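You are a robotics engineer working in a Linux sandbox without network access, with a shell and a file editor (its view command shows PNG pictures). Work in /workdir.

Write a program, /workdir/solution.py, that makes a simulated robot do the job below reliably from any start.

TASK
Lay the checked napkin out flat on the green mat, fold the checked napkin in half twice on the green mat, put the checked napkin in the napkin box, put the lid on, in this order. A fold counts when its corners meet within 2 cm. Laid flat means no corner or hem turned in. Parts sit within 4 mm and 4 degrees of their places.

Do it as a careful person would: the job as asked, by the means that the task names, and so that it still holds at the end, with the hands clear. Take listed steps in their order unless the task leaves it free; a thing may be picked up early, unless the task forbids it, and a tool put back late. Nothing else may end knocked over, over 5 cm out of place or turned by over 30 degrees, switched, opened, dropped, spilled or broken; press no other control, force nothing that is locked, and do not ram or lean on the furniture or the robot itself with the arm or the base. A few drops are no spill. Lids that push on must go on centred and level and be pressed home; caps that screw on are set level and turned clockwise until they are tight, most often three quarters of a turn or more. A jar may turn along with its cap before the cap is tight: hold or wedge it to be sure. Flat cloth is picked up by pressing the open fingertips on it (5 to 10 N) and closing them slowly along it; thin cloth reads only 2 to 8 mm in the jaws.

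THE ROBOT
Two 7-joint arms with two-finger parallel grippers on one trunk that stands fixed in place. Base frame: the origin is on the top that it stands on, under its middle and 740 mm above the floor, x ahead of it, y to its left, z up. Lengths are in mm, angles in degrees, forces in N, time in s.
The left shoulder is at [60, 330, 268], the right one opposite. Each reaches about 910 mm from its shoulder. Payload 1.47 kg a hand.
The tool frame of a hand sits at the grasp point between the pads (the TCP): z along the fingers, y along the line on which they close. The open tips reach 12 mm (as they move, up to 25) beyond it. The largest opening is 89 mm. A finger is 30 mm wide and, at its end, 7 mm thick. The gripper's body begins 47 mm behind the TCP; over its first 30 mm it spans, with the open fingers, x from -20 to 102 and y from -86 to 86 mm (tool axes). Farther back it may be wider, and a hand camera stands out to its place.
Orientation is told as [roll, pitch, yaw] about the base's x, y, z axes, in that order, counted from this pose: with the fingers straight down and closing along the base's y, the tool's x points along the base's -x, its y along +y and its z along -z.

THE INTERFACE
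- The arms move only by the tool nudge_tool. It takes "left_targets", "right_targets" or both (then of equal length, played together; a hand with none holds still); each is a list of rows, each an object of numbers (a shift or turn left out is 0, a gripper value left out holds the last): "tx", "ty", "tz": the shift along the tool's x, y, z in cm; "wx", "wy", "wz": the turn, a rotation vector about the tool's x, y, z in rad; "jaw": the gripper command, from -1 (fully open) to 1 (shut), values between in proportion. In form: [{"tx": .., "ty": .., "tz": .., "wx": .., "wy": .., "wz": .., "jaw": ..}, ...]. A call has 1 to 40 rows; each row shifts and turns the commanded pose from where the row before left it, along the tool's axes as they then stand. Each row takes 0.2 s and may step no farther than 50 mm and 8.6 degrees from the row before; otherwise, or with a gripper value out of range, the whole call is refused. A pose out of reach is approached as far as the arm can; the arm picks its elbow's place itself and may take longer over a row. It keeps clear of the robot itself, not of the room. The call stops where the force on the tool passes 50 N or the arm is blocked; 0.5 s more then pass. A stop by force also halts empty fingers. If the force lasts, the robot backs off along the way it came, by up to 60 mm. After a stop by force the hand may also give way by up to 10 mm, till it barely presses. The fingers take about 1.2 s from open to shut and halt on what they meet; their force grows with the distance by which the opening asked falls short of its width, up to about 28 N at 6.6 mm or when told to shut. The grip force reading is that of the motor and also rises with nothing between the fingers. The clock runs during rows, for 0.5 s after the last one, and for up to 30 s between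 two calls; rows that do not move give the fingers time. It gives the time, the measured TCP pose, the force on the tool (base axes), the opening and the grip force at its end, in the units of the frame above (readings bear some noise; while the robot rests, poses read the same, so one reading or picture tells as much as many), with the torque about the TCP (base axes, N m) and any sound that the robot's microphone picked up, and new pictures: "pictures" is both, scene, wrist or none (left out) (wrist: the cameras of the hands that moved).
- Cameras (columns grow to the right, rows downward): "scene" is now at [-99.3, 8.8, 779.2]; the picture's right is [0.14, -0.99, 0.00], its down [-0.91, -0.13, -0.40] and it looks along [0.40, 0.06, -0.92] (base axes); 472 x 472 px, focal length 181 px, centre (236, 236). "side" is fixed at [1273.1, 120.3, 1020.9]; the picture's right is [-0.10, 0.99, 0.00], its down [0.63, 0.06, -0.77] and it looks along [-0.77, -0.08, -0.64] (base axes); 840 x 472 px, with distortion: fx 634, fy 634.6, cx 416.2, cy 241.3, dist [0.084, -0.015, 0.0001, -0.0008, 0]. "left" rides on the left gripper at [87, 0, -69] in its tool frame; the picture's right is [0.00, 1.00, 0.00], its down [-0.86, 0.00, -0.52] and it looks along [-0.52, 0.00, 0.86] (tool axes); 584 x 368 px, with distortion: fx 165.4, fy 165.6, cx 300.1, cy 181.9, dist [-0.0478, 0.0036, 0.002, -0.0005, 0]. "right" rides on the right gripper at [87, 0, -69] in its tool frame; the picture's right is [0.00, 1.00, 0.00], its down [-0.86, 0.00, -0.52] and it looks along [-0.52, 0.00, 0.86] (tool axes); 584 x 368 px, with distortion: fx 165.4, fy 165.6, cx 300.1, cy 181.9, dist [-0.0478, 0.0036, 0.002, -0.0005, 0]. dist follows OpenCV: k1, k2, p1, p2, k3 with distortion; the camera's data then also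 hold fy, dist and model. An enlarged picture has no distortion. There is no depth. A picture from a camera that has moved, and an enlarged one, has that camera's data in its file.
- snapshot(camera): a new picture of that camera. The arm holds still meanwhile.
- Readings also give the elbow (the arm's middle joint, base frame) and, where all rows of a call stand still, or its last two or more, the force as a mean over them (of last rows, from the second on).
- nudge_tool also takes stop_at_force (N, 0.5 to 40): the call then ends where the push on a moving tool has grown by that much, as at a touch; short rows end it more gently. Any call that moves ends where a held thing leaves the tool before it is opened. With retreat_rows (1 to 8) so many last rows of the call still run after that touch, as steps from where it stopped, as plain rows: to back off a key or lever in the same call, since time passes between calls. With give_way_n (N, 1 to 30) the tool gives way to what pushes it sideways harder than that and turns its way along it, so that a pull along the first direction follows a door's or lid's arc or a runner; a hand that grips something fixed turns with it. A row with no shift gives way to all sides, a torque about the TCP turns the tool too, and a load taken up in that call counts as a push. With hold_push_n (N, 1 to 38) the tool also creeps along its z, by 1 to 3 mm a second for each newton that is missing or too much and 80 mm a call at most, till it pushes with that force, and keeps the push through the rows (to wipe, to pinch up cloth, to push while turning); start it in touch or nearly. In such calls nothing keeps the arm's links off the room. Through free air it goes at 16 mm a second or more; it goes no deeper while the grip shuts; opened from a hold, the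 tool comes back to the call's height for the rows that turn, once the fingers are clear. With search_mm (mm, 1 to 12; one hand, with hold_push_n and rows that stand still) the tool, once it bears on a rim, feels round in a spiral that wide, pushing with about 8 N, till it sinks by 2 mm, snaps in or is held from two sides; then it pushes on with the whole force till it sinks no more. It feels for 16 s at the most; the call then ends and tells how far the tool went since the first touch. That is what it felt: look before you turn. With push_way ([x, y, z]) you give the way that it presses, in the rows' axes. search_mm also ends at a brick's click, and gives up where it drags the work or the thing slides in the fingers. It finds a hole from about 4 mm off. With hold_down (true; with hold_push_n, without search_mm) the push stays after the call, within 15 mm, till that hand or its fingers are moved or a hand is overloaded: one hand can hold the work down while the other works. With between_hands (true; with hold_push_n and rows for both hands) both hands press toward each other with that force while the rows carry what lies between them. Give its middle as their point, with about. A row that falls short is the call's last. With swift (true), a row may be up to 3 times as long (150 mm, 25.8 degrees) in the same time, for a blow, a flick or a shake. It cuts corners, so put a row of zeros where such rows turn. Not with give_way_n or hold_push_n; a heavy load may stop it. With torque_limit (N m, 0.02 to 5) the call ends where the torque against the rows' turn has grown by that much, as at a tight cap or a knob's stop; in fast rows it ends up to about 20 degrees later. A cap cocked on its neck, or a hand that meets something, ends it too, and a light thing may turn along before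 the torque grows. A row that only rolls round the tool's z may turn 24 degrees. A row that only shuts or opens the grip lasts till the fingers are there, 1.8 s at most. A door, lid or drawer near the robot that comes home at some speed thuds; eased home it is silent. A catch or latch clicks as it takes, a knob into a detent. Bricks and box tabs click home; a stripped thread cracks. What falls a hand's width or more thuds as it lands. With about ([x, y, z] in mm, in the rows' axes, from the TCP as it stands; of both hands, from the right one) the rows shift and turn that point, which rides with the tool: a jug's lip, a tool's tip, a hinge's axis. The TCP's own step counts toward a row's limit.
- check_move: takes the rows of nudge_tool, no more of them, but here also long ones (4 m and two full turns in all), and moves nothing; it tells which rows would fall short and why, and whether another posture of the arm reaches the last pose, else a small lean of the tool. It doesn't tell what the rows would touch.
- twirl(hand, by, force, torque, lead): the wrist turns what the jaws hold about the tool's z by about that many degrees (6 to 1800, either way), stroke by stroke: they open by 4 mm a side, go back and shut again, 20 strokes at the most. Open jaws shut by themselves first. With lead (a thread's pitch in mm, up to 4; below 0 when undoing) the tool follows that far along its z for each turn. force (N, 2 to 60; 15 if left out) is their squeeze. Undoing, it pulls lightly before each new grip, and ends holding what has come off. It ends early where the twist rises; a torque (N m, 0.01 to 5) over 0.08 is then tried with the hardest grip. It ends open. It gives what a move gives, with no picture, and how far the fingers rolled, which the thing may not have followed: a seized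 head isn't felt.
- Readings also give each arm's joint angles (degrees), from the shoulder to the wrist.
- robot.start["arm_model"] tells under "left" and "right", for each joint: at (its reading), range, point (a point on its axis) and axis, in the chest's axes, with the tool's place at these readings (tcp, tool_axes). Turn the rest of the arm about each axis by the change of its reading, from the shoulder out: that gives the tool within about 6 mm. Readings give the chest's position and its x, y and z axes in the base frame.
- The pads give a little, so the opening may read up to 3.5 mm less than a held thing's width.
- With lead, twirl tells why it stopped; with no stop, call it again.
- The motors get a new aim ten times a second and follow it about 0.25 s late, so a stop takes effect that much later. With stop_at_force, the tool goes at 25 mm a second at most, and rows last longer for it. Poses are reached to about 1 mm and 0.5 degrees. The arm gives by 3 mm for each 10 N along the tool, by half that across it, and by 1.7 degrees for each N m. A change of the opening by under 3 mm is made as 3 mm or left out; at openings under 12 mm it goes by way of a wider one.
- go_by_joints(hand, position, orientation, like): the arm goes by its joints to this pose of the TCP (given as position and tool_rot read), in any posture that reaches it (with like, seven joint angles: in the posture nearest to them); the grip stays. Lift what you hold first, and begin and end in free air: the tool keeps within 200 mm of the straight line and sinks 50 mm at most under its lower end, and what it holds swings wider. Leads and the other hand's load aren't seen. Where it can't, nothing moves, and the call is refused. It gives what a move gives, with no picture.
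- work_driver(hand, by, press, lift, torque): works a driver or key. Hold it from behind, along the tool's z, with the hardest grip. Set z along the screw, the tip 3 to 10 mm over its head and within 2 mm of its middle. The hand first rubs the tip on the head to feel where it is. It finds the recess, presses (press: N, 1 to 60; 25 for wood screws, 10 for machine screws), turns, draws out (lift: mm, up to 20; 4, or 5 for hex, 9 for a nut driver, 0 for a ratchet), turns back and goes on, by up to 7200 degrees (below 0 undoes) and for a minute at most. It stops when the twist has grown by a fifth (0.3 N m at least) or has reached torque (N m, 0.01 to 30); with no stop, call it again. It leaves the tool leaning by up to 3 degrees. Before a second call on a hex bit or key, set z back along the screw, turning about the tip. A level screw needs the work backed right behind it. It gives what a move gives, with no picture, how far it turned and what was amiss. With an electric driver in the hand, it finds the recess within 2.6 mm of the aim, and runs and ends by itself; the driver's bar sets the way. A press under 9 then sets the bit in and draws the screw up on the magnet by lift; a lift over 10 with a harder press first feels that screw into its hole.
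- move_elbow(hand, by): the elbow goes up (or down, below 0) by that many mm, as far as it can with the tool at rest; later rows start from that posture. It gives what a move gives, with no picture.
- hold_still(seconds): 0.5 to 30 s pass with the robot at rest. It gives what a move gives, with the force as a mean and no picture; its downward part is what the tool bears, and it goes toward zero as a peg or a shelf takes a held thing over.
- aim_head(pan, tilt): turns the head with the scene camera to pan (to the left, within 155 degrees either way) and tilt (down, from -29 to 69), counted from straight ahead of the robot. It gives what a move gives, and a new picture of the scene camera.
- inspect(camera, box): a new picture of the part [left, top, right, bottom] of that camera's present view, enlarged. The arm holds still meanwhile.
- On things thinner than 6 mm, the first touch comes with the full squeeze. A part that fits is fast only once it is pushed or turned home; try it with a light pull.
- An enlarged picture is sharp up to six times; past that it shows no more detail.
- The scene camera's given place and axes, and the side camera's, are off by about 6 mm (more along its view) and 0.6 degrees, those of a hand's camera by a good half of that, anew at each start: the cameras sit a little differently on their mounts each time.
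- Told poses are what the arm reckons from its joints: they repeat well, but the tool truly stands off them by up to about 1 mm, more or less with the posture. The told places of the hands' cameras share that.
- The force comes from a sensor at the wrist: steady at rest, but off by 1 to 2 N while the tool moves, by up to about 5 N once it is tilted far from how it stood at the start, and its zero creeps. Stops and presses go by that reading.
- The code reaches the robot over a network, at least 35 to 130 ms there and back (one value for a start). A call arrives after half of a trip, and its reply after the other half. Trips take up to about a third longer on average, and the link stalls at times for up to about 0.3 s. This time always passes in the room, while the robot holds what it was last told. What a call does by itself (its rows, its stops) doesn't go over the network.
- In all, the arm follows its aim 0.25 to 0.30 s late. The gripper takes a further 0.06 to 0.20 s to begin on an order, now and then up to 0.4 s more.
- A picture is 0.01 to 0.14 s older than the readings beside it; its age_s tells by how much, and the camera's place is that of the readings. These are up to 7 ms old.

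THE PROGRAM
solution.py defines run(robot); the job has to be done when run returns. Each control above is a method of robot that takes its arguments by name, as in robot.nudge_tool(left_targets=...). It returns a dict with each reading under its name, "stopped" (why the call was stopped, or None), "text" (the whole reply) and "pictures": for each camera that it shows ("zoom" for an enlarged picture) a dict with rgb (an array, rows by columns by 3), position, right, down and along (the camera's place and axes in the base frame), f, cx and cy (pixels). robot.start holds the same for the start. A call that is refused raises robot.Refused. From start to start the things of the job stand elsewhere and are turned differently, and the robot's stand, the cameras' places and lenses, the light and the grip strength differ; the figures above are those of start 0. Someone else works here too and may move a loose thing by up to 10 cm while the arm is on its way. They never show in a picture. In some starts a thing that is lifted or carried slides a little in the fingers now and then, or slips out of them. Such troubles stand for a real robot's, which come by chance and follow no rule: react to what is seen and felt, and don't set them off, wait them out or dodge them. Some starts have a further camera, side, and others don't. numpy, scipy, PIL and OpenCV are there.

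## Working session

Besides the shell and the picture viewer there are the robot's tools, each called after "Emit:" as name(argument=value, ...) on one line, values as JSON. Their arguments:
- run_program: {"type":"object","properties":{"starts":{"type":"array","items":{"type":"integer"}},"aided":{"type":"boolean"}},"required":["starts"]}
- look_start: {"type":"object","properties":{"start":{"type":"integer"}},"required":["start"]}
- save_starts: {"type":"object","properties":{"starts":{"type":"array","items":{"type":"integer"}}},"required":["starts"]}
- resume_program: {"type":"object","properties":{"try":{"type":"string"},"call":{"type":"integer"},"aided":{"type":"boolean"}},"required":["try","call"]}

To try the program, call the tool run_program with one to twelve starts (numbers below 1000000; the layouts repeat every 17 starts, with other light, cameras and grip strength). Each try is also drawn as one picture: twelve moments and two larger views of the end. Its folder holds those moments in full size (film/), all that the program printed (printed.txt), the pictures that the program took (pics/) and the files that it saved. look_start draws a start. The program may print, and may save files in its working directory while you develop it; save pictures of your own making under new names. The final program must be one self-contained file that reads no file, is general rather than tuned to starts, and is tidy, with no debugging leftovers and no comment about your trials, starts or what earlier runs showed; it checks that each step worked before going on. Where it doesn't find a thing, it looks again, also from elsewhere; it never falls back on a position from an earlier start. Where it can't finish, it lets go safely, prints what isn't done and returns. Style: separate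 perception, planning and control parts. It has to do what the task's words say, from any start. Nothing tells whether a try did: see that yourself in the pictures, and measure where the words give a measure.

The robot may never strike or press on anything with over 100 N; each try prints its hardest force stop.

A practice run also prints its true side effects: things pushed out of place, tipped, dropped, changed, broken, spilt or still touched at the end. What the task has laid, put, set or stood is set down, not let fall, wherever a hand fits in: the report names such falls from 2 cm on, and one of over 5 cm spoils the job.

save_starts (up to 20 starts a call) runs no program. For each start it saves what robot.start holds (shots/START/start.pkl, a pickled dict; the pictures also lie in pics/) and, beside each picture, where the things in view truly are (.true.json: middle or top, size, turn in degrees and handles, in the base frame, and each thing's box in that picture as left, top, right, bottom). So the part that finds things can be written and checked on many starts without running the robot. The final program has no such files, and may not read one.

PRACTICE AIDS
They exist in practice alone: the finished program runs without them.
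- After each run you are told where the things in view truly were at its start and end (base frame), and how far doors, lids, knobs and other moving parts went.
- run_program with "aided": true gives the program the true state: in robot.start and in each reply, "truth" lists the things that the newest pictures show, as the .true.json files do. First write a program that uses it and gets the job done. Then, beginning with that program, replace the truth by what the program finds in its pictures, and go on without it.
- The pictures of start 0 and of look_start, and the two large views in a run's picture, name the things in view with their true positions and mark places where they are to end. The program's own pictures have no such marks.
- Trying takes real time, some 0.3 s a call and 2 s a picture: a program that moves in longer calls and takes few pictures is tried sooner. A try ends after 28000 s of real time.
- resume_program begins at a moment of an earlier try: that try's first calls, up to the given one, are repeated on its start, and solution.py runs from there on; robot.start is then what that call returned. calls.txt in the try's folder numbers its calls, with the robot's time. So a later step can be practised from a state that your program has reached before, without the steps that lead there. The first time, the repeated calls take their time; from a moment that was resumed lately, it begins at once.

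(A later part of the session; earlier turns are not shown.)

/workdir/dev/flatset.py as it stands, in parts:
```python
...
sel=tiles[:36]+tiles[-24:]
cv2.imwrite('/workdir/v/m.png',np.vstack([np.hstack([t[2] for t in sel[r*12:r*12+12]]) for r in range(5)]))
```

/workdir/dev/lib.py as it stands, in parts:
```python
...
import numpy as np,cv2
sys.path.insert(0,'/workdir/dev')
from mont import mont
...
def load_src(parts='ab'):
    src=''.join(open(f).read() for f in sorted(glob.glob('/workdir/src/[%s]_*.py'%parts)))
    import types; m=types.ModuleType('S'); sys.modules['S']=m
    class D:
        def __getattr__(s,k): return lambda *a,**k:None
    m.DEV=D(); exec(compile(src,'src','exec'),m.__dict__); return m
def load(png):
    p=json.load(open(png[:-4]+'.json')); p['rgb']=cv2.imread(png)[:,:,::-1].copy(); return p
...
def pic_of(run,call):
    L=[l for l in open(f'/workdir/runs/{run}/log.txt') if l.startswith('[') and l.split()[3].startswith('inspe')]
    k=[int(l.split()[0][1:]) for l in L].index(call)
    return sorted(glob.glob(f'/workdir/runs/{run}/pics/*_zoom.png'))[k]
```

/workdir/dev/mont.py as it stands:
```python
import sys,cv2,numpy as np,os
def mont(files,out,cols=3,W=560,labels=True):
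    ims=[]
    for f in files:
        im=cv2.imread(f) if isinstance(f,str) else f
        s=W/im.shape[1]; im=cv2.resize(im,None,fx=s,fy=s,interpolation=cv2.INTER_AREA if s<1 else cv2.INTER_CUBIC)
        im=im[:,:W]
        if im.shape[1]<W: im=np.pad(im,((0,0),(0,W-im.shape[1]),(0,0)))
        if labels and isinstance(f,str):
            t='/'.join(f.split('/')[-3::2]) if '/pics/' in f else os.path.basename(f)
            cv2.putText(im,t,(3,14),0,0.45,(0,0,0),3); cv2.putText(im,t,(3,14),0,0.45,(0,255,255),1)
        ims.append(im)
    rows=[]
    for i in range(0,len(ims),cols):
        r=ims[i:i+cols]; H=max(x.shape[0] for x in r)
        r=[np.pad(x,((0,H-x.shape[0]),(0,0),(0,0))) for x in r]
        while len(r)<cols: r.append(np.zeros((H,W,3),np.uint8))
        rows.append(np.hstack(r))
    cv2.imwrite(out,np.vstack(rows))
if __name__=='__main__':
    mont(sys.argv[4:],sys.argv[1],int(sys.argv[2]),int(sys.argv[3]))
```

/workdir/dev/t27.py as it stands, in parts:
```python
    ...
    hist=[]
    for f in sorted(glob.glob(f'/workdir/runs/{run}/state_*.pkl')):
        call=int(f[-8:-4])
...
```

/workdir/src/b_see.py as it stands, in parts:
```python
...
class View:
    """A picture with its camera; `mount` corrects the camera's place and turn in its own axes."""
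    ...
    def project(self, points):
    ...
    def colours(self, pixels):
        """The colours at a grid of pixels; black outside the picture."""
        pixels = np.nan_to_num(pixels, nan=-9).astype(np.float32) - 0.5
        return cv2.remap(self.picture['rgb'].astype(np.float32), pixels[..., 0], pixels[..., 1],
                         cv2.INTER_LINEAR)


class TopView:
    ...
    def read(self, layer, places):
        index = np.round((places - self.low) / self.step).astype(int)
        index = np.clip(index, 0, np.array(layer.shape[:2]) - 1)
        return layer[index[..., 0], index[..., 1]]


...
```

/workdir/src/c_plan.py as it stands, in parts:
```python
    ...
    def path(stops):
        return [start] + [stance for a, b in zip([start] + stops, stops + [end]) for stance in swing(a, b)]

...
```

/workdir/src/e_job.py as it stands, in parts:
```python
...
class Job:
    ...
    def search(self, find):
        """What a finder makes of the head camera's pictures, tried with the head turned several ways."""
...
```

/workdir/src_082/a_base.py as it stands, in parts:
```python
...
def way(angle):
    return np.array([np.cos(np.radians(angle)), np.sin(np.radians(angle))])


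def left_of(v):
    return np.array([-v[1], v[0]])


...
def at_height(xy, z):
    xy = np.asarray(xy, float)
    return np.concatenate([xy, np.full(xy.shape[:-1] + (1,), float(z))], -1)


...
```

```bash
cd /workdir; grep -n -A3 "INFO scoop" runs/083_start*/log.txt | grep "scoop\|scooped" | cut -c1-170; for s in 22 25 23; do grep "REL before\|REL scooped\|REL end" runs/083_start$s/log.txt | tail -3; done;  grep -B12 -A22 "INFO scoop" runs/083_start25/log.txt | grep -v "insp\|TRUE" | cut -c1-200 | sed 's/ j\[[^]]*\]//g'
```

```text
runs/083_start17/log.txt:333:  NOTE INFO scoop 3.3 6.7 (32, 4.0, 8)
runs/083_start17/log.txt-334-  NOTE REL scooped [[128, 85, 1], [127, 84, 6], [124, 89, 1], [128, 60, 1]]
runs/083_start20/log.txt:318:  NOTE INFO scoop 9.6 6.2 (32, 4.0, 8)
runs/083_start20/log.txt-319-  NOTE REL scooped [[126, 82, 1], [131, 77, 1], [133, 79, 3], [125, 81, 4]]
runs/083_start20/log.txt:333:  NOTE INFO scoop 1.7 5.7 (22, 2.9, 8)
runs/083_start20/log.txt-334-  NOTE REL scooped [[130, 83, 1], [135, 78, 1], [137, 80, 3], [129, 81, 3]]
runs/083_start22/log.txt:370:  NOTE INFO scoop 2.3 11.1 (32, 2.0, 13)
runs/083_start22/log.txt-371-  NOTE REL scooped [[132, 79, 6], [124, 79, 7], [126, 77, 1], [126, 73, 4]]
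runs/083_start23/log.txt:331:  NOTE INFO scoop 3.5 10.1 (32, 2.0, 13)
runs/083_start23/log.txt-332-  NOTE REL scooped [[130, 73, 1], [117, 80, 3], [126, 74, 1], [128, 70, 1]]
runs/083_start24/log.txt:290:  NOTE INFO scoop 3.2 11.3 (32, 2.0, 13)
runs/083_start24/log.txt-291-  NOTE REL scooped [[111, 86, 1], [128, 73, 1], [126, 82, 6], [125, 78, 7]]
runs/083_start25/log.txt:314:  NOTE INFO scoop 2.3 12.4 (32, 2.0, 13)
runs/083_start25/log.txt-315-  NOTE REL scooped [[128, 81, 5], [132, 75, 5], [127, 79, 5], [123, 83, 1]]
runs/083_start27/log.txt:437:  NOTE INFO scoop 10.4 8.5 (32, 2.9, 8)
runs/083_start27/log.txt-438-  NOTE REL scooped [[125, 85, 1], [124, 83, 5], [133, 81, 3], [132, 77, 2]]
runs/083_start27/log.txt:453:  NOTE INFO scoop 7.2 12.4 (32, 2.0, 13)
runs/083_start27/log.txt-454-  NOTE REL scooped [[129, 85, 1], [128, 83, 5], [137, 81, 3], [136, 77, 2]]
runs/083_start29/log.txt:434:  NOTE INFO scoop 4.1 10.0 (32, 2.0, 13)
runs/083_start29/log.txt-435-  NOTE REL scooped [[129, 73, 8], [126, 70, 6], [124, 79, 3], [126, 72, 9]]
  NOTE REL before [[131, 80, 5], [123, 80, 6], [125, 77, 1], [126, 73, 4]]
  NOTE REL scooped [[132, 79, 6], [124, 79, 7], [126, 77, 1], [126, 73, 4]]
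  NOTE REL end [[-82, 67, 10], [-97, 70, 10], [-81, 63, 5], [-86, 63, 8]]
  NOTE REL before [[126, 82, 5], [130, 77, 4], [127, 80, 5], [120, 84, 1]]
  NOTE REL scooped [[128, 81, 5], [132, 75, 5], [127, 79, 5], [123, 83, 1]]
  NOTE REL end [[-84, 72, 11], [-81, 66, 11], [-103, 88, 7], [-86, 74, 5]]
  NOTE REL before [[131, 74, 1], [118, 81, 2], [127, 74, 1], [130, 71, 1]]
  NOTE REL scooped [[130, 73, 1], [117, 80, 3], [126, 74, 1], [128, 70, 1]]
  NOTE REL end [[-83, 55, 7], [-96, 61, 8], [-79, 60, 5], [-81, 57, 6]]
[209 1259s c377.7] nudge 2 {'hold_push_n': 13} l:[331.1 -95.4  24.8] [-2.2  0.1 84.1] F[-3.5, 5.7, 15.4] M[0.29, 0.21, -0.08] o43.7 g4
[211 1273s c379.9] nudge 8  l:[334.6 -96.9  25.9] [-3.2  0.2 83.7] F[-6.0, 1.7, 13.4] M[0.19, 0.09, 0.06] o27.7 g3
[213 1283s c381.4] nudge 4  l:[340.5 -96.6  26.1] [-4.8  0.4 83.9] F[-5.3, -0.2, 12.3] M[0.15, 0.03, 0.07] o16.3 g2
[215 1313s c384.1] nudge 10  l:[348.  -97.5  26.1] [-6.   0.3 84.1] F[-3.9, -1.3, 12.4] M[0.07, -0.12, 0.02] o2.3 g28
  NOTE INFO scoop 2.3 12.4 (32, 2.0, 13)
  NOTE REL scooped [[128, 81, 5], [132, 75, 5], [127, 79, 5], [123, 83, 1]]
[217 1321s c385.0] nudge 1  l:[348.2 -93.1  34.2] [-5.5 -0.1 84.4] F[-0.5, -0.2, -0.5] M[0.02, -0.07, 0.01] o2.3 g28
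[218 1359s c390.4] nudge 24  l:[142.8 -64.2  39.2] [18.2  0.  84.1] F[-1.1, -0.6, 3.8] M[0.1, -0.05, -0.03] o2.3 g28
[219 1371s c392.4] nudge 3  l:[142.5 -64.1  39.6] [18.1  0.  84.1] F[-0.7, -0.2, -0.3] M[0.05, -0.07, -0.01] o21.7 g0
[220 1377s c394.0] nudge 5  l:[160.4 -66.  108.2] [18.1  0.  84. ] F[-0.8, -0.5, -0.4] M[0.08, -0.08, -0.03] o21.7 g0
[221 1379s c395.8] nudge 5  l:[192.  -68.9 229.9] [ -0.2   0.  108.4] F[-0.7, -0.2, -0.2] M[0.03, -0.1, 0.0] o88.9 g0 r:[ 299.6 -479.6  260.7] [   0.3    0.1 -179.8] F[0.5, 0.2, 0.0] M[
[222 1380s c395.8] snaps  {'camera': 'left'}
  NOTE locate box True Block(centre=array([192. , -68.7]), yaw=np.float64(-5.903201925281909), side=np.float64(202.03714981572443), top=40.0, foot=0.0)
[224 1386s c400.4] nudge 18  l:[299.1 480.2 260.7] [   0.1    0.3 -179.8] F[-0.6, -0.3, -0.1] M[0.05, -0.07, 0.01] o88.9 g0 r:[190.4 -68.5 299.8] [  0.3  11.9 179.9] F[0.5, 0.1, -0.3] M
[225 1387s c400.4] snaps  {'camera': 'right'}
  NOTE STAGE packed call 226
  NOTE REL end [[-84, 72, 11], [-81, 66, 11], [-103, 88, 7], [-86, 74, 5]]
  NOTE RESULT [6, 7, 11, 22, 25, 31] top 20.0
  NOTE RIM [100. 100. 100. 100.]
  NOTE FOLD 2 [157.9 173.7 171.6 157.4] 13.3 [ 3.8  2.1 16.   3.3]
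[227 1394s c405.6] nudge 18  l:[192.6 -68.6 229. ] [ -0.2  -0.2 108.3] F[-0.6, -0.3, -0.2] M[0.05, -0.08, 0.01] o88.9 g0 r:[ 300.6 -480.4  259.2] [  -0.4    0.  -179.8] F[0.4, 0.1, 0.3]
[228 1395s c405.6] snaps  {'camera': 'left'}
  NOTE locate box True Block(centre=array([192. , -68.6]), yaw=np.float64(-5.91468149146252), side=np.float64(202.03519923784916), top=40.0, foot=0.0)
```

```bash
cd /workdir; cat > /tmp/sw.py <<'E'
import sys,re; sys.path.insert(0,'/workdir/dev')
from lib import *
S=load_src('ab')
rows=[]
for run in ['083_start21','082_start21','082_start17','083_start29','083_start20','083_start27','083_start32']:
    pk=sorted(glob.glob(f'/workdir/runs/{run}/peek_*_open_l.png')); 
    for p in pk:
        c=int(p.split('_')[-3]); st=sorted(glob.glob(f'/workdir/runs/{run}/state_*.pkl'))[0]; mounts=pickle.load(open(st,'rb'))[2]
        L=open(f'/workdir/runs/{run}/log.txt').read().split('\n'); l=next(x for x in L if x.startswith(f'[{c+1} '))
        m=re.search(r'l:\[([^\]]*)\] \[([^\]]*)\]',l); pos=np.array(m.group(1).split(),float); yaw=float(m.group(2).split()[2])
        a=S.way(yaw+90); b=S.left_of(a); ims=[]
        for cc in (c,c+2):
            v=S.View(load(pic_of(run,cc)),mounts['left'])
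            xy=pos[:2]+np.arange(-85,85,0.25)[None,:,None]*a+np.arange(28,-22,-0.25)[:,None,None]*b
            im=np.clip(v.colours(v.project(S.at_height(xy,2.))),0,255).astype(np.uint8)[:,:,::-1].copy()
            for x in range(-80,81,10): cv2.line(im,((x+85)*4,0),((x+85)*4,14 if x else 200),(255,255,255),1)
            cv2.putText(im,run,(2,35),0,0.6,(255,255,255),2); ims.append(im)
        rows.append(np.hstack(ims))
cv2.imwrite('/workdir/v/m.png',np.vstack(rows))
E
python3 /tmp/sw.py
```

```text
(no output)
```

View /workdir/v/m.png

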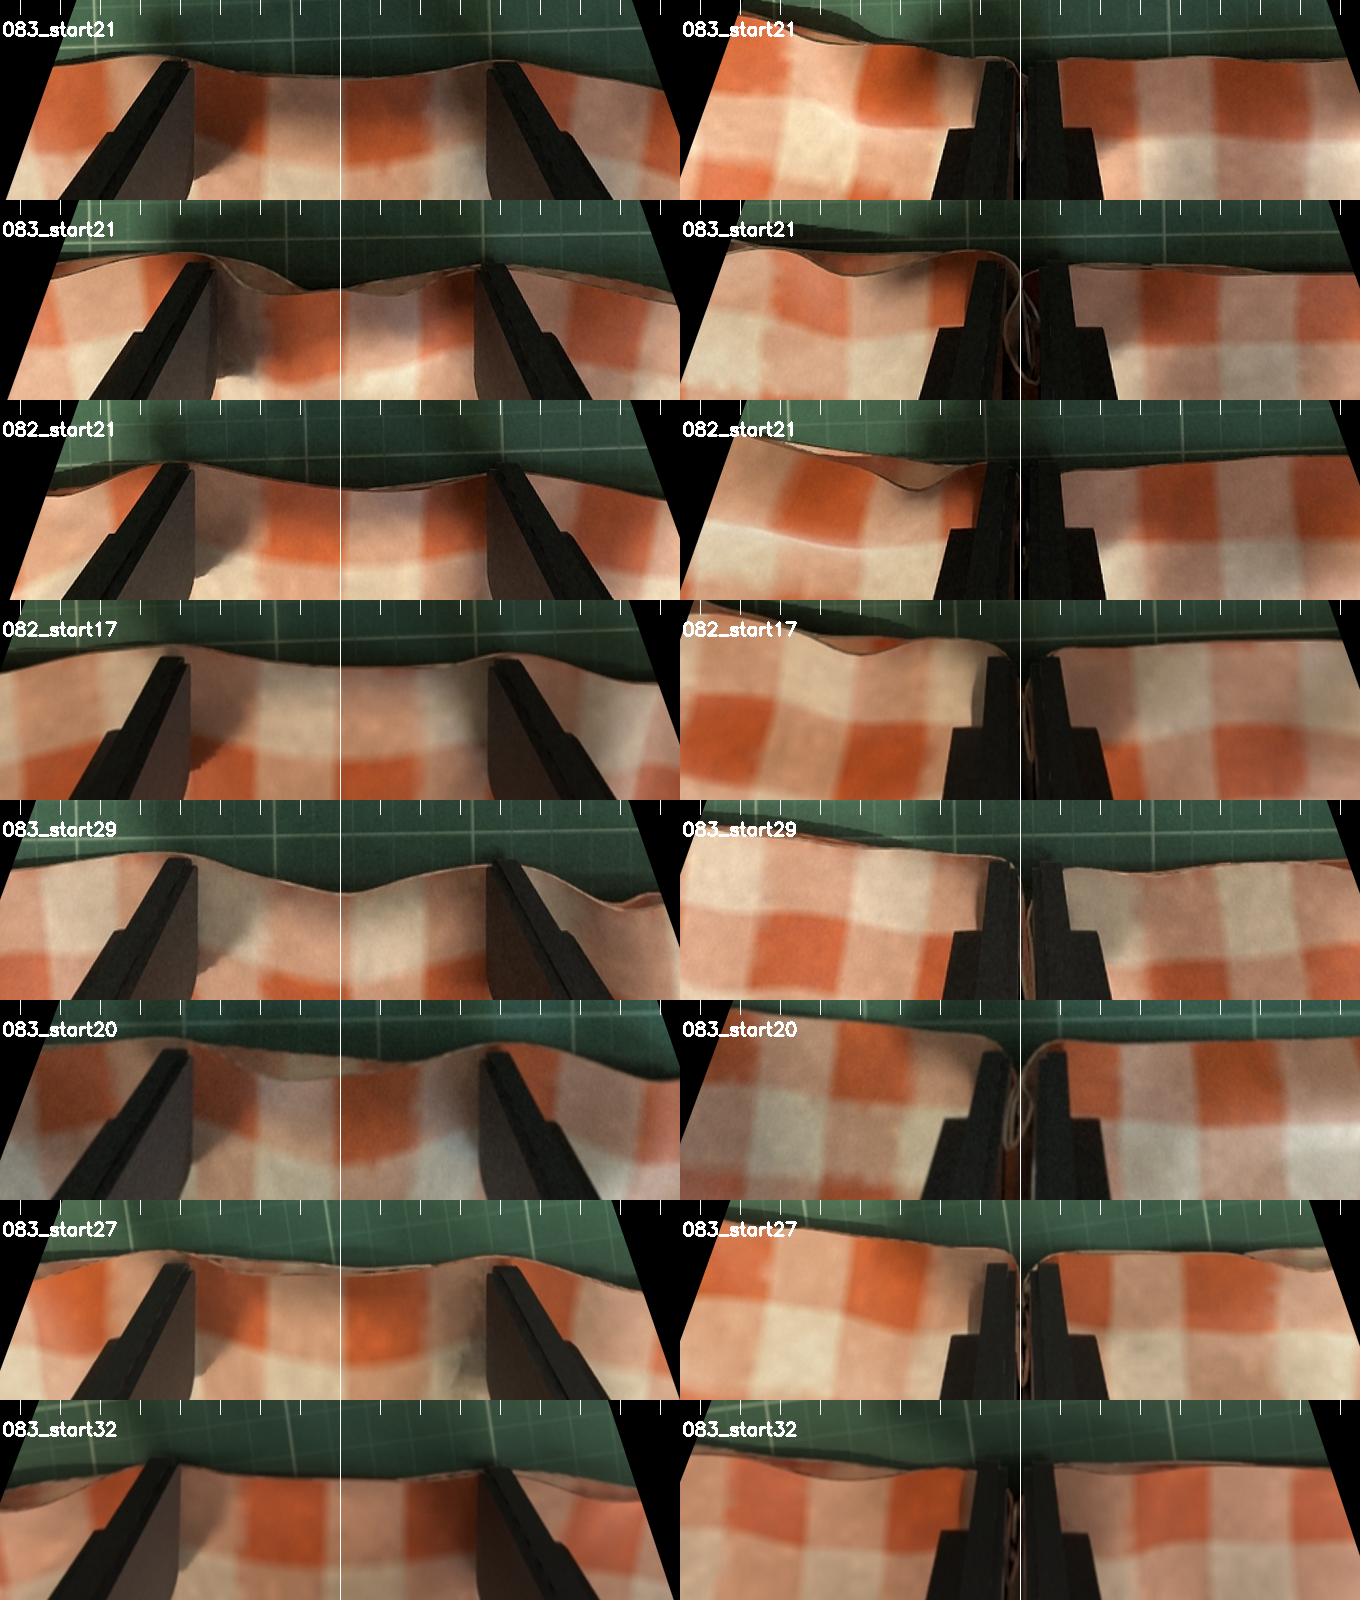

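```bash
cd /workdir; for s in 17 18 31; do echo == $s; grep -B7 -A1 "NOTE SETBACK" runs/083_start$s/log.txt | grep -v "insp\|snaps\|REL\|RESULT\|FOLD\|STAGE" | cut -c1-260 | sed 's/ j\[[^]]*\]//g; s/np.float64//g' | head -28; done
```

```text
== 17
  NOTE locate box True Block(centre=array([255.2, 158.1]), yaw=(17.04014143605144), side=(202.03621918717764), top=40.0, foot=0.0)
[44 109s c56.8] nudge 9  l:[284.   62.2 109.7] [  -0.1   -0.1 -162.9] F[0.2, 0.2, 0.1] M[-0.04, 0.03, 0.0] o25.7 g0 r:[ 299.9 -479.2  260.2] [ -0.1  -0.1 180. ] F[-0.2, 0.2, 0.2] M[-0.03, -0.03, 0.0] o26.4 g0
[45 111s c57.7] nudge 1  l:[284.6  63.9  72.3] [  -0.1   -0.2 -162.9] F[0.0, -0.1, 0.3] M[0.01, 0.02, -0.02] o25.7 g0
[46 112s c59.2] nudge 7 {'stop_at_force': 8} l:[284.9  63.2  62.9] [  -0.1   -0.1 -162.9] F[0.1, -0.3, -0.1] M[0.04, 0.03, -0.01] o25.7 g0
    ! stopped in row 4 (left hand): the force on the tool changed by as much as was asked; the commanded pose now lies on the row's line, as far along as the tool got
  NOTE SETBACK stopped in row 4 (left hand): the force on the tool changed by as much as was asked; the commanded pose now lies on the row's line, as far along as the tool got
[47 114s c60.4] nudge 3  l:[285.   63.1  63.1] [   0.    -0.1 -162.9] F[0.1, -0.2, 0.0] M[0.02, 0.03, -0.01] o25.7 g0
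== 18
  NOTE locate box True Block(centre=array([404.9, 254.5]), yaw=(19.896171801767704), side=(201.93617323643397), top=40.0, foot=0.0)
[44 105s c53.4] nudge 5  l:[370.9 347.5 109.6] [   0.    -0.3 -159.7] F[0.1, 0.0, -0.1] M[0.0, 0.0, -0.01] o25.7 g0 r:[ 299.7 -479.8  260. ] [   0.     0.  -179.9] F[0.2, -0.2, 0.2] M[0.03, 0.03, 0.0] o25.7 g0
[45 106s c54.2] nudge 1  l:[371.2 347.5  72.9] [  -0.1   -0.2 -159.9] F[0.3, 0.0, 0.1] M[-0.01, 0.04, 0.0] o25.7 g0
[46 109s c56.2] nudge 7 {'stop_at_force': 8} l:[370.2 348.3  39.7] [   0.1    0.2 -160.4] F[0.1, 0.1, 0.1] M[-0.02, 0.01, 0.0] o25.7 g0
[47 110s c57.4] nudge 1  l:[371.  348.4  39.6] [   0.1    0.2 -160.4] F[0.1, 0.1, 0.2] M[-0.01, 0.02, 0.0] o0.0 g22
  NOTE SETBACK the grip on the box failed
[48 111s c58.6] nudge 3  l:[371.  348.3  39.6] [   0.1    0.2 -160.4] F[0.0, 0.1, 0.1] M[-0.02, 0.01, 0.0] o0.0 g23
--
  TRUE napkin [[475, -19, 1], [479, -31, 22], [488, -32, 6], [473, -42, 10]] open 0.26 top 22.0 d [25, 18, 18, 25, 19, 17]
  NOTE SETBACK round the second fold is askew
[253 1363s c442.3] nudge 2  l:[299.8 479.4 261. ] [   0.     0.3 -179.9] F[0.2, 0.0, 0.0] M[0.01, 0.04, 0.01] o88.5 g0 r:[321.5  -0.4 369.4] [ -0.1  11.9 179.8] F[0.4, -0.6, -0.1] M[0.09, 0.05, 0.02] o88.9 g0
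--
  TRUE napkin [[485, -21, 13], [482, -36, 1], [480, -27, 1], [468, -19, 21]] open 0.26 top 21.0 d [19, 9, 25, 19, 14, 30]
  NOTE SETBACK round the second fold is askew
[347 1986s c621.7] nudge 2  l:[300.5 480.2 258.8] [   0.3   -0.2 -180. ] F[0.4, -0.1, -0.1] M[0.01, 0.07, 0.01] o88.9 g0 r:[320.5  -0.3 370.1] [ -0.2  12.2 179.8] F[0.1, -0.5, 0.3] M[0.08, 0.03, 0.0] o88.9 g0
== 31
  NOTE locate box True Block(centre=array([431.8,  61.5]), yaw=(60.26896261587067), side=(202.00318060154666), top=40.0, foot=0.0)
[44 116s c53.4] nudge 5  l:[482.  148.7 110.6] [ -0.3   0.  150.1] F[-0.4, 0.0, 0.1] M[0.0, -0.05, 0.0] o25.6 g0 r:[ 299.5 -479.9  260.8] [  -0.2   -0.2 -179.9] F[0.0, 0.1, -0.1] M[-0.01, -0.01, 0.0] o26.0 g0
[45 117s c54.3] nudge 1  l:[480.  147.3  71.5] [ -0.1  -0.2 150.1] F[0.3, 0.0, 0.2] M[0.0, 0.04, 0.0] o25.6 g0
[46 119s c55.7] nudge 7 {'stop_at_force': 8} l:[481.8 147.7  65. ] [  0.   -0.1 150.2] F[-0.3, 0.2, 1.2] M[-0.02, 0.0, 0.0] o25.6 g0
    ! stopped in row 4 (left hand): the force on the tool changed by as much as was asked; the commanded pose now lies on the row's line, as far along as the tool got
  NOTE SETBACK stopped in row 4 (left hand): the force on the tool changed by as much as was asked; the commanded pose now lies on the row's line, as far along as the tool got
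[47 122s c57.7] nudge 3  l:[480.9 147.8  65.1] [  0.   -0.1 150.1] F[0.0, -1.1, 1.8] M[-0.06, 0.01, 0.0] o26.0 g0
--
[100 349s c139.5] nudge 3  l:[ 407.2 -100.1   26.8] [ 0.   0.1 41.4] F[0.2, 0.1, 0.3] M[-0.02, 0.02, 0.0] o30.0 g0
[101 352s c140.5] nudge 2 {'hold_push_n': 5.0} l:[ 407.7 -100.4   26.2] [-0.1  0.1 41.4] F[-0.6, 0.9, 5.4] M[0.07, 0.09, -0.01] o30.4 g0
[102 372s c146.1] nudge 1 {'hold_push_n': 5.0} l:[ 407.7 -101.9   26.1] [-0.3 -0.1 41.4] F[-0.1, -0.1, 5.1] M[0.06, 0.02, 0.0] o2.4 g7
[103 377s c146.9] nudge 1  l:[ 406.4 -100.7   37.1] [-0.1 -0.1 41.4] F[0.3, -0.2, -0.4] M[0.04, 0.05, -0.01] o1.6 g5
[104 401s c150.9] nudge 17  l:[388.4 205.8 449.6] [-0.1 -0.1 41.8] F[0.3, 0.0, 0.3] M[0.02, 0.05, -0.01] o1.6 g5
[105 407s c152.1] nudge 3  l:[388.6 205.4 449.6] [ 0.  -0.1 41.8] F[0.2, 0.1, 0.3] M[-0.01, 0.02, -0.01] o1.6 g5
  NOTE gap 0.0 -> None
  NOTE SETBACK the hands would come too close to each other
[106 411s c153.1] nudge 2  r:[ 299.9 -479.5  260.1] [   0.1   -0.1 -179.9] F[-0.2, -0.1, 0.2] M[0.02, -0.02, 0.01] o29.6 g0
--
  TRUE napkin [[474, -24, 3], [473, -23, 3], [489, -29, 5], [474, -79, 1]] open 0.27 top 19.0 d [1, 17, 52, 55, 16, 56]
  NOTE SETBACK round the second fold is askew
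[273 1695s c509.0] nudge 2  l:[301.  479.1 260.5] [   0.    -0.1 -180. ] F[-0.1, -0.3, 0.1] M[0.06, -0.02, 0.0] o88.8 g0 r:[321.5 -44.5 369.6] [ -0.1  11.7 179.8] F[-0.4, 0.5, -0.1] M[-0.08, -0.05, 0.01] o88.8 g0
```

```bash
cd /workdir; ls -d src_*; for r in $(ls -d runs/07[0-9]_start* | sed 's/_start.*//' | sort -u); do f=$(ls -d ${r}_start* | head -1)/solution.py; echo "== $r $(ls -d ${r}_start* | wc -l)"; grep -A12 "def sweep\|def gather" $f | grep "openings\|hold_push" | cut -c1-190; done
```

```text
src_022
src_033
src_056
src_066
src_068
src_071
src_078
src_079
src_082
== runs/070 1
== runs/071 12
== runs/072 1
== runs/073 1
== runs/074 1
== runs/075 1
== runs/076 1
== runs/077 1
== runs/078 1
        openings = [*np.linspace(start, end, int(abs(start - end) / 6) + 1)[1:], end, end, end]
        if self.move([self.stance(hands)] * len(openings), openings, hold_push_n=8, may_stop=True):
== runs/079 12
        openings = [*np.arange(opening - 6, 0, -6), 0, 0, 0, 0]
        if self.move([self.stance(hands)] * len(openings), openings, hold_push_n=8, may_stop=True):
```

```bash
cd /workdir; for r in 071 072 073 074 075 076 077; do f=$(ls -d runs/${r}_start* | head -1)/solution.py; echo "== $f"; grep -n "GATHER\|hold_push_n" $f | cut -c1-200 | head -12; done; sed -n 195,240p runs/077_start*/solution.py | head -0; tail -60 runs/077_start*/solution.py | grep -v "^    def \|_Dev" | tail -45 | cut -c1-200
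```

```text
== runs/071_start0/solution.py
1365:            if 'hold_push_n' not in options and (length(error[:3]) > 15 or length(error[3:]) > 6):
1382:            self.wait(stance, 2, hold_push_n=force)
1399:            self.wait(stance, opening=0, hold_push_n=5 + wider / 5)
1898:            arms.wait([hand], 5, hold_push_n=force)
== runs/072_start8/solution.py
1365:            if 'hold_push_n' not in options and (length(error[:3]) > 15 or length(error[3:]) > 6):
1382:            self.wait(stance, 2, hold_push_n=force)
1399:            self.wait(stance, opening=0, hold_push_n=5 + wider / 5)
1898:            arms.wait([hand], 5, hold_push_n=force)
== runs/073_start8/solution.py
1365:            if 'hold_push_n' not in options and (length(error[:3]) > 15 or length(error[3:]) > 6):
1382:            self.wait(stance, 2, hold_push_n=force)
1399:            self.wait(stance, opening=0, hold_push_n=5 + wider / 5)
1898:            arms.wait([hand], 5, hold_push_n=force)
== runs/074_start8/solution.py
1365:            if 'hold_push_n' not in options and (length(error[:3]) > 15 or length(error[3:]) > 6):
1382:            self.wait(stance, 2, hold_push_n=force)
1399:            self.wait(stance, opening=0, hold_push_n=5 + wider / 5)
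1898:            arms.wait([hand], 5, hold_push_n=force)
== runs/075_start8/solution.py
1365:            if 'hold_push_n' not in options and (length(error[:3]) > 15 or length(error[3:]) > 6):
1382:            self.wait(stance, 2, hold_push_n=force)
1399:            self.wait(stance, opening=0, hold_push_n=5 + wider / 5)
1898:            arms.wait([hand], 5, hold_push_n=force)
2037:        a.move([a.stance(HANDS)]*(len(os)+2),os+[os[-1]]*2,hold_push_n=F,may_stop=True)
== runs/076_start8/solution.py
1365:            if 'hold_push_n' not in options and (length(error[:3]) > 15 or length(error[3:]) > 6):
1382:            self.wait(stance, 2, hold_push_n=force)
1399:            self.wait(stance, opening=0, hold_push_n=5 + wider / 5)
1898:            arms.wait([hand], 5, hold_push_n=force)
2036:    a.move([lifted(g.start,14),lifted(g.start,2.5)],o0); a.press(g.start,5); a.wait(HANDS,opening=0,hold_push_n=5,may_stop=True); a.wait(HANDS,2)
2044:        a.move([a.stance(HANDS)]*(len(os)+2),os+[os[-1]]*2,hold_push_n=F,may_stop=True)
== runs/077_start8/solution.py
1365:            if 'hold_push_n' not in options and (length(error[:3]) > 15 or length(error[3:]) > 6):
1382:            self.wait(stance, 2, hold_push_n=force)
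1399:            self.wait(stance, opening=0, hold_push_n=5 + wider / 5)
1898:            arms.wait([hand], 5, hold_push_n=force)
2045:            a.move([a.stance(HANDS)]*(len(os)+2),os+[os[-1]]*2,hold_push_n=F if op>30 else 5,may_stop=True)
2050:            a.move([a.stance(HANDS)]*(len(os)+2),os+[os[-1]]*2,hold_push_n=F if op>30 else 5,may_stop=True)
                                if old is None or old['own_corners']!=t['own_corners']:
                                    C=np.array(t['own_corners']); D=np.linalg.norm(C[:,None]-C,axis=-1)
                                    print('  TRUE napkin',C.astype(int).tolist(),'open',t['lies_open'],'top',t['top_z'],'d',np.round(D[[0,1,2,3,0,1],[1,2,3,0,2,3]]).astype(int).tolist(),file=dev.f)
                            elif old is None or (old['centre'],old['yaw'])!=(t['centre'],t['yaw']): print('  TRUE',t['name'],t['centre'],t['yaw'],'tilt',t.get('tilt'),t.get('foot_top_z'),file=dev.f)
                    return d
                return f
        return Proxy()
_run=run
def run(robot):
    try: (experiment if 'experiment' in globals() else _run)(DEV.wrap(robot))
    except Exception: DEV.note('EXCEPTION',_tb.format_exc()); print(_tb.format_exc()[-600:])

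def variant():
    L=open('/workdir/dev/variants.txt').read().split(); open('/workdir/dev/variants.txt','w').write(' '.join(L[1:])); DEV.note('INFO variant',L[0])
    return {k:v for k,v in (p.split('=') for p in L[0].split(','))}
_if=is_folded
def is_folded(c,n): DEV.note('INFO is_folded',_if(c,n)); return True
BOXP=(110,110,490,290)
def rel(lay,tag):
    C=np.array(DEV.truth['checked napkin']['own_corners'],float)[DEV.order]; o,c=lay.grasp.middle,lay.hold.inward
    DEV.note('REL',tag,np.round(np.c_[(C[:,:2]-o)@c,(C[:,:2]-o)@left_of(c),C[:,2]]).astype(int).tolist())
def experiment(robot):
    V=variant(); job=Job(robot); DEV.restore(job,'039_start8'); job.clutter=[]
    cloth=job.survey(); a=job.arms
    lay=job.approach(second_folds(cloth,job.extra,job.mat,job.blocks)); g=lay.grasp; M,P=g.yaws
    DEV.corners(job,lay,'before')
    ops=[float(o) for o in V['ops'].split('/')]; F=float(V.get('F',8)); last=None
    a.move([lifted(g.start,14)])
    for k,op in enumerate(ops):
        r=finger_reach(op)-TIP
        if op!=last:
            a.move([lifted(g.start,8),lifted(g.start,8),lifted(g.start,8),lifted(g.start,r+2.5)],[None,op,op,op]); a.press(g.start,F if op>30 else 5)
        for j,(o1,o2) in enumerate(((op,op/2),(op/2,0)) if op>30 else ((op,0),)):
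            os=[float(o) for o in np.linspace(o1,o2,int((o1-o2)/6)+1)[1:]]
            a.move([a.stance(HANDS)]*(len(os)+2),os+[os[-1]]*2,hold_push_n=F if op>30 else 5,may_stop=True)
            DEV.shot(a,P,f'c{k}{j}',BOXP); rel(lay,f'op{op} {j} o {a.opening(M)} {a.opening(P)}')
        last=op
        if k<len(ops)-1:
            os=[float(o) for o in np.linspace(12,op+3,int(op/8)+1)]
            a.move([a.stance(HANDS)]*(len(os)+2),os+[os[-1]]*2,hold_push_n=F if op>30 else 5,may_stop=True)
            DEV.shot(a,P,f'back{k}',BOXP); rel(lay,'back')
    a.move([lifted(g.start,45)],step=12)
    lay=replace(lay,profile=[(r,h+(160-op/2-134)) for r,h in lay.profile[:3]]+[(-45-op/2,30),(-4-op/2,9)])
    cloth=job.hang_and_lay(lay)
    DEV.corners(job,lay,'end'); is_folded(cloth,2)
```

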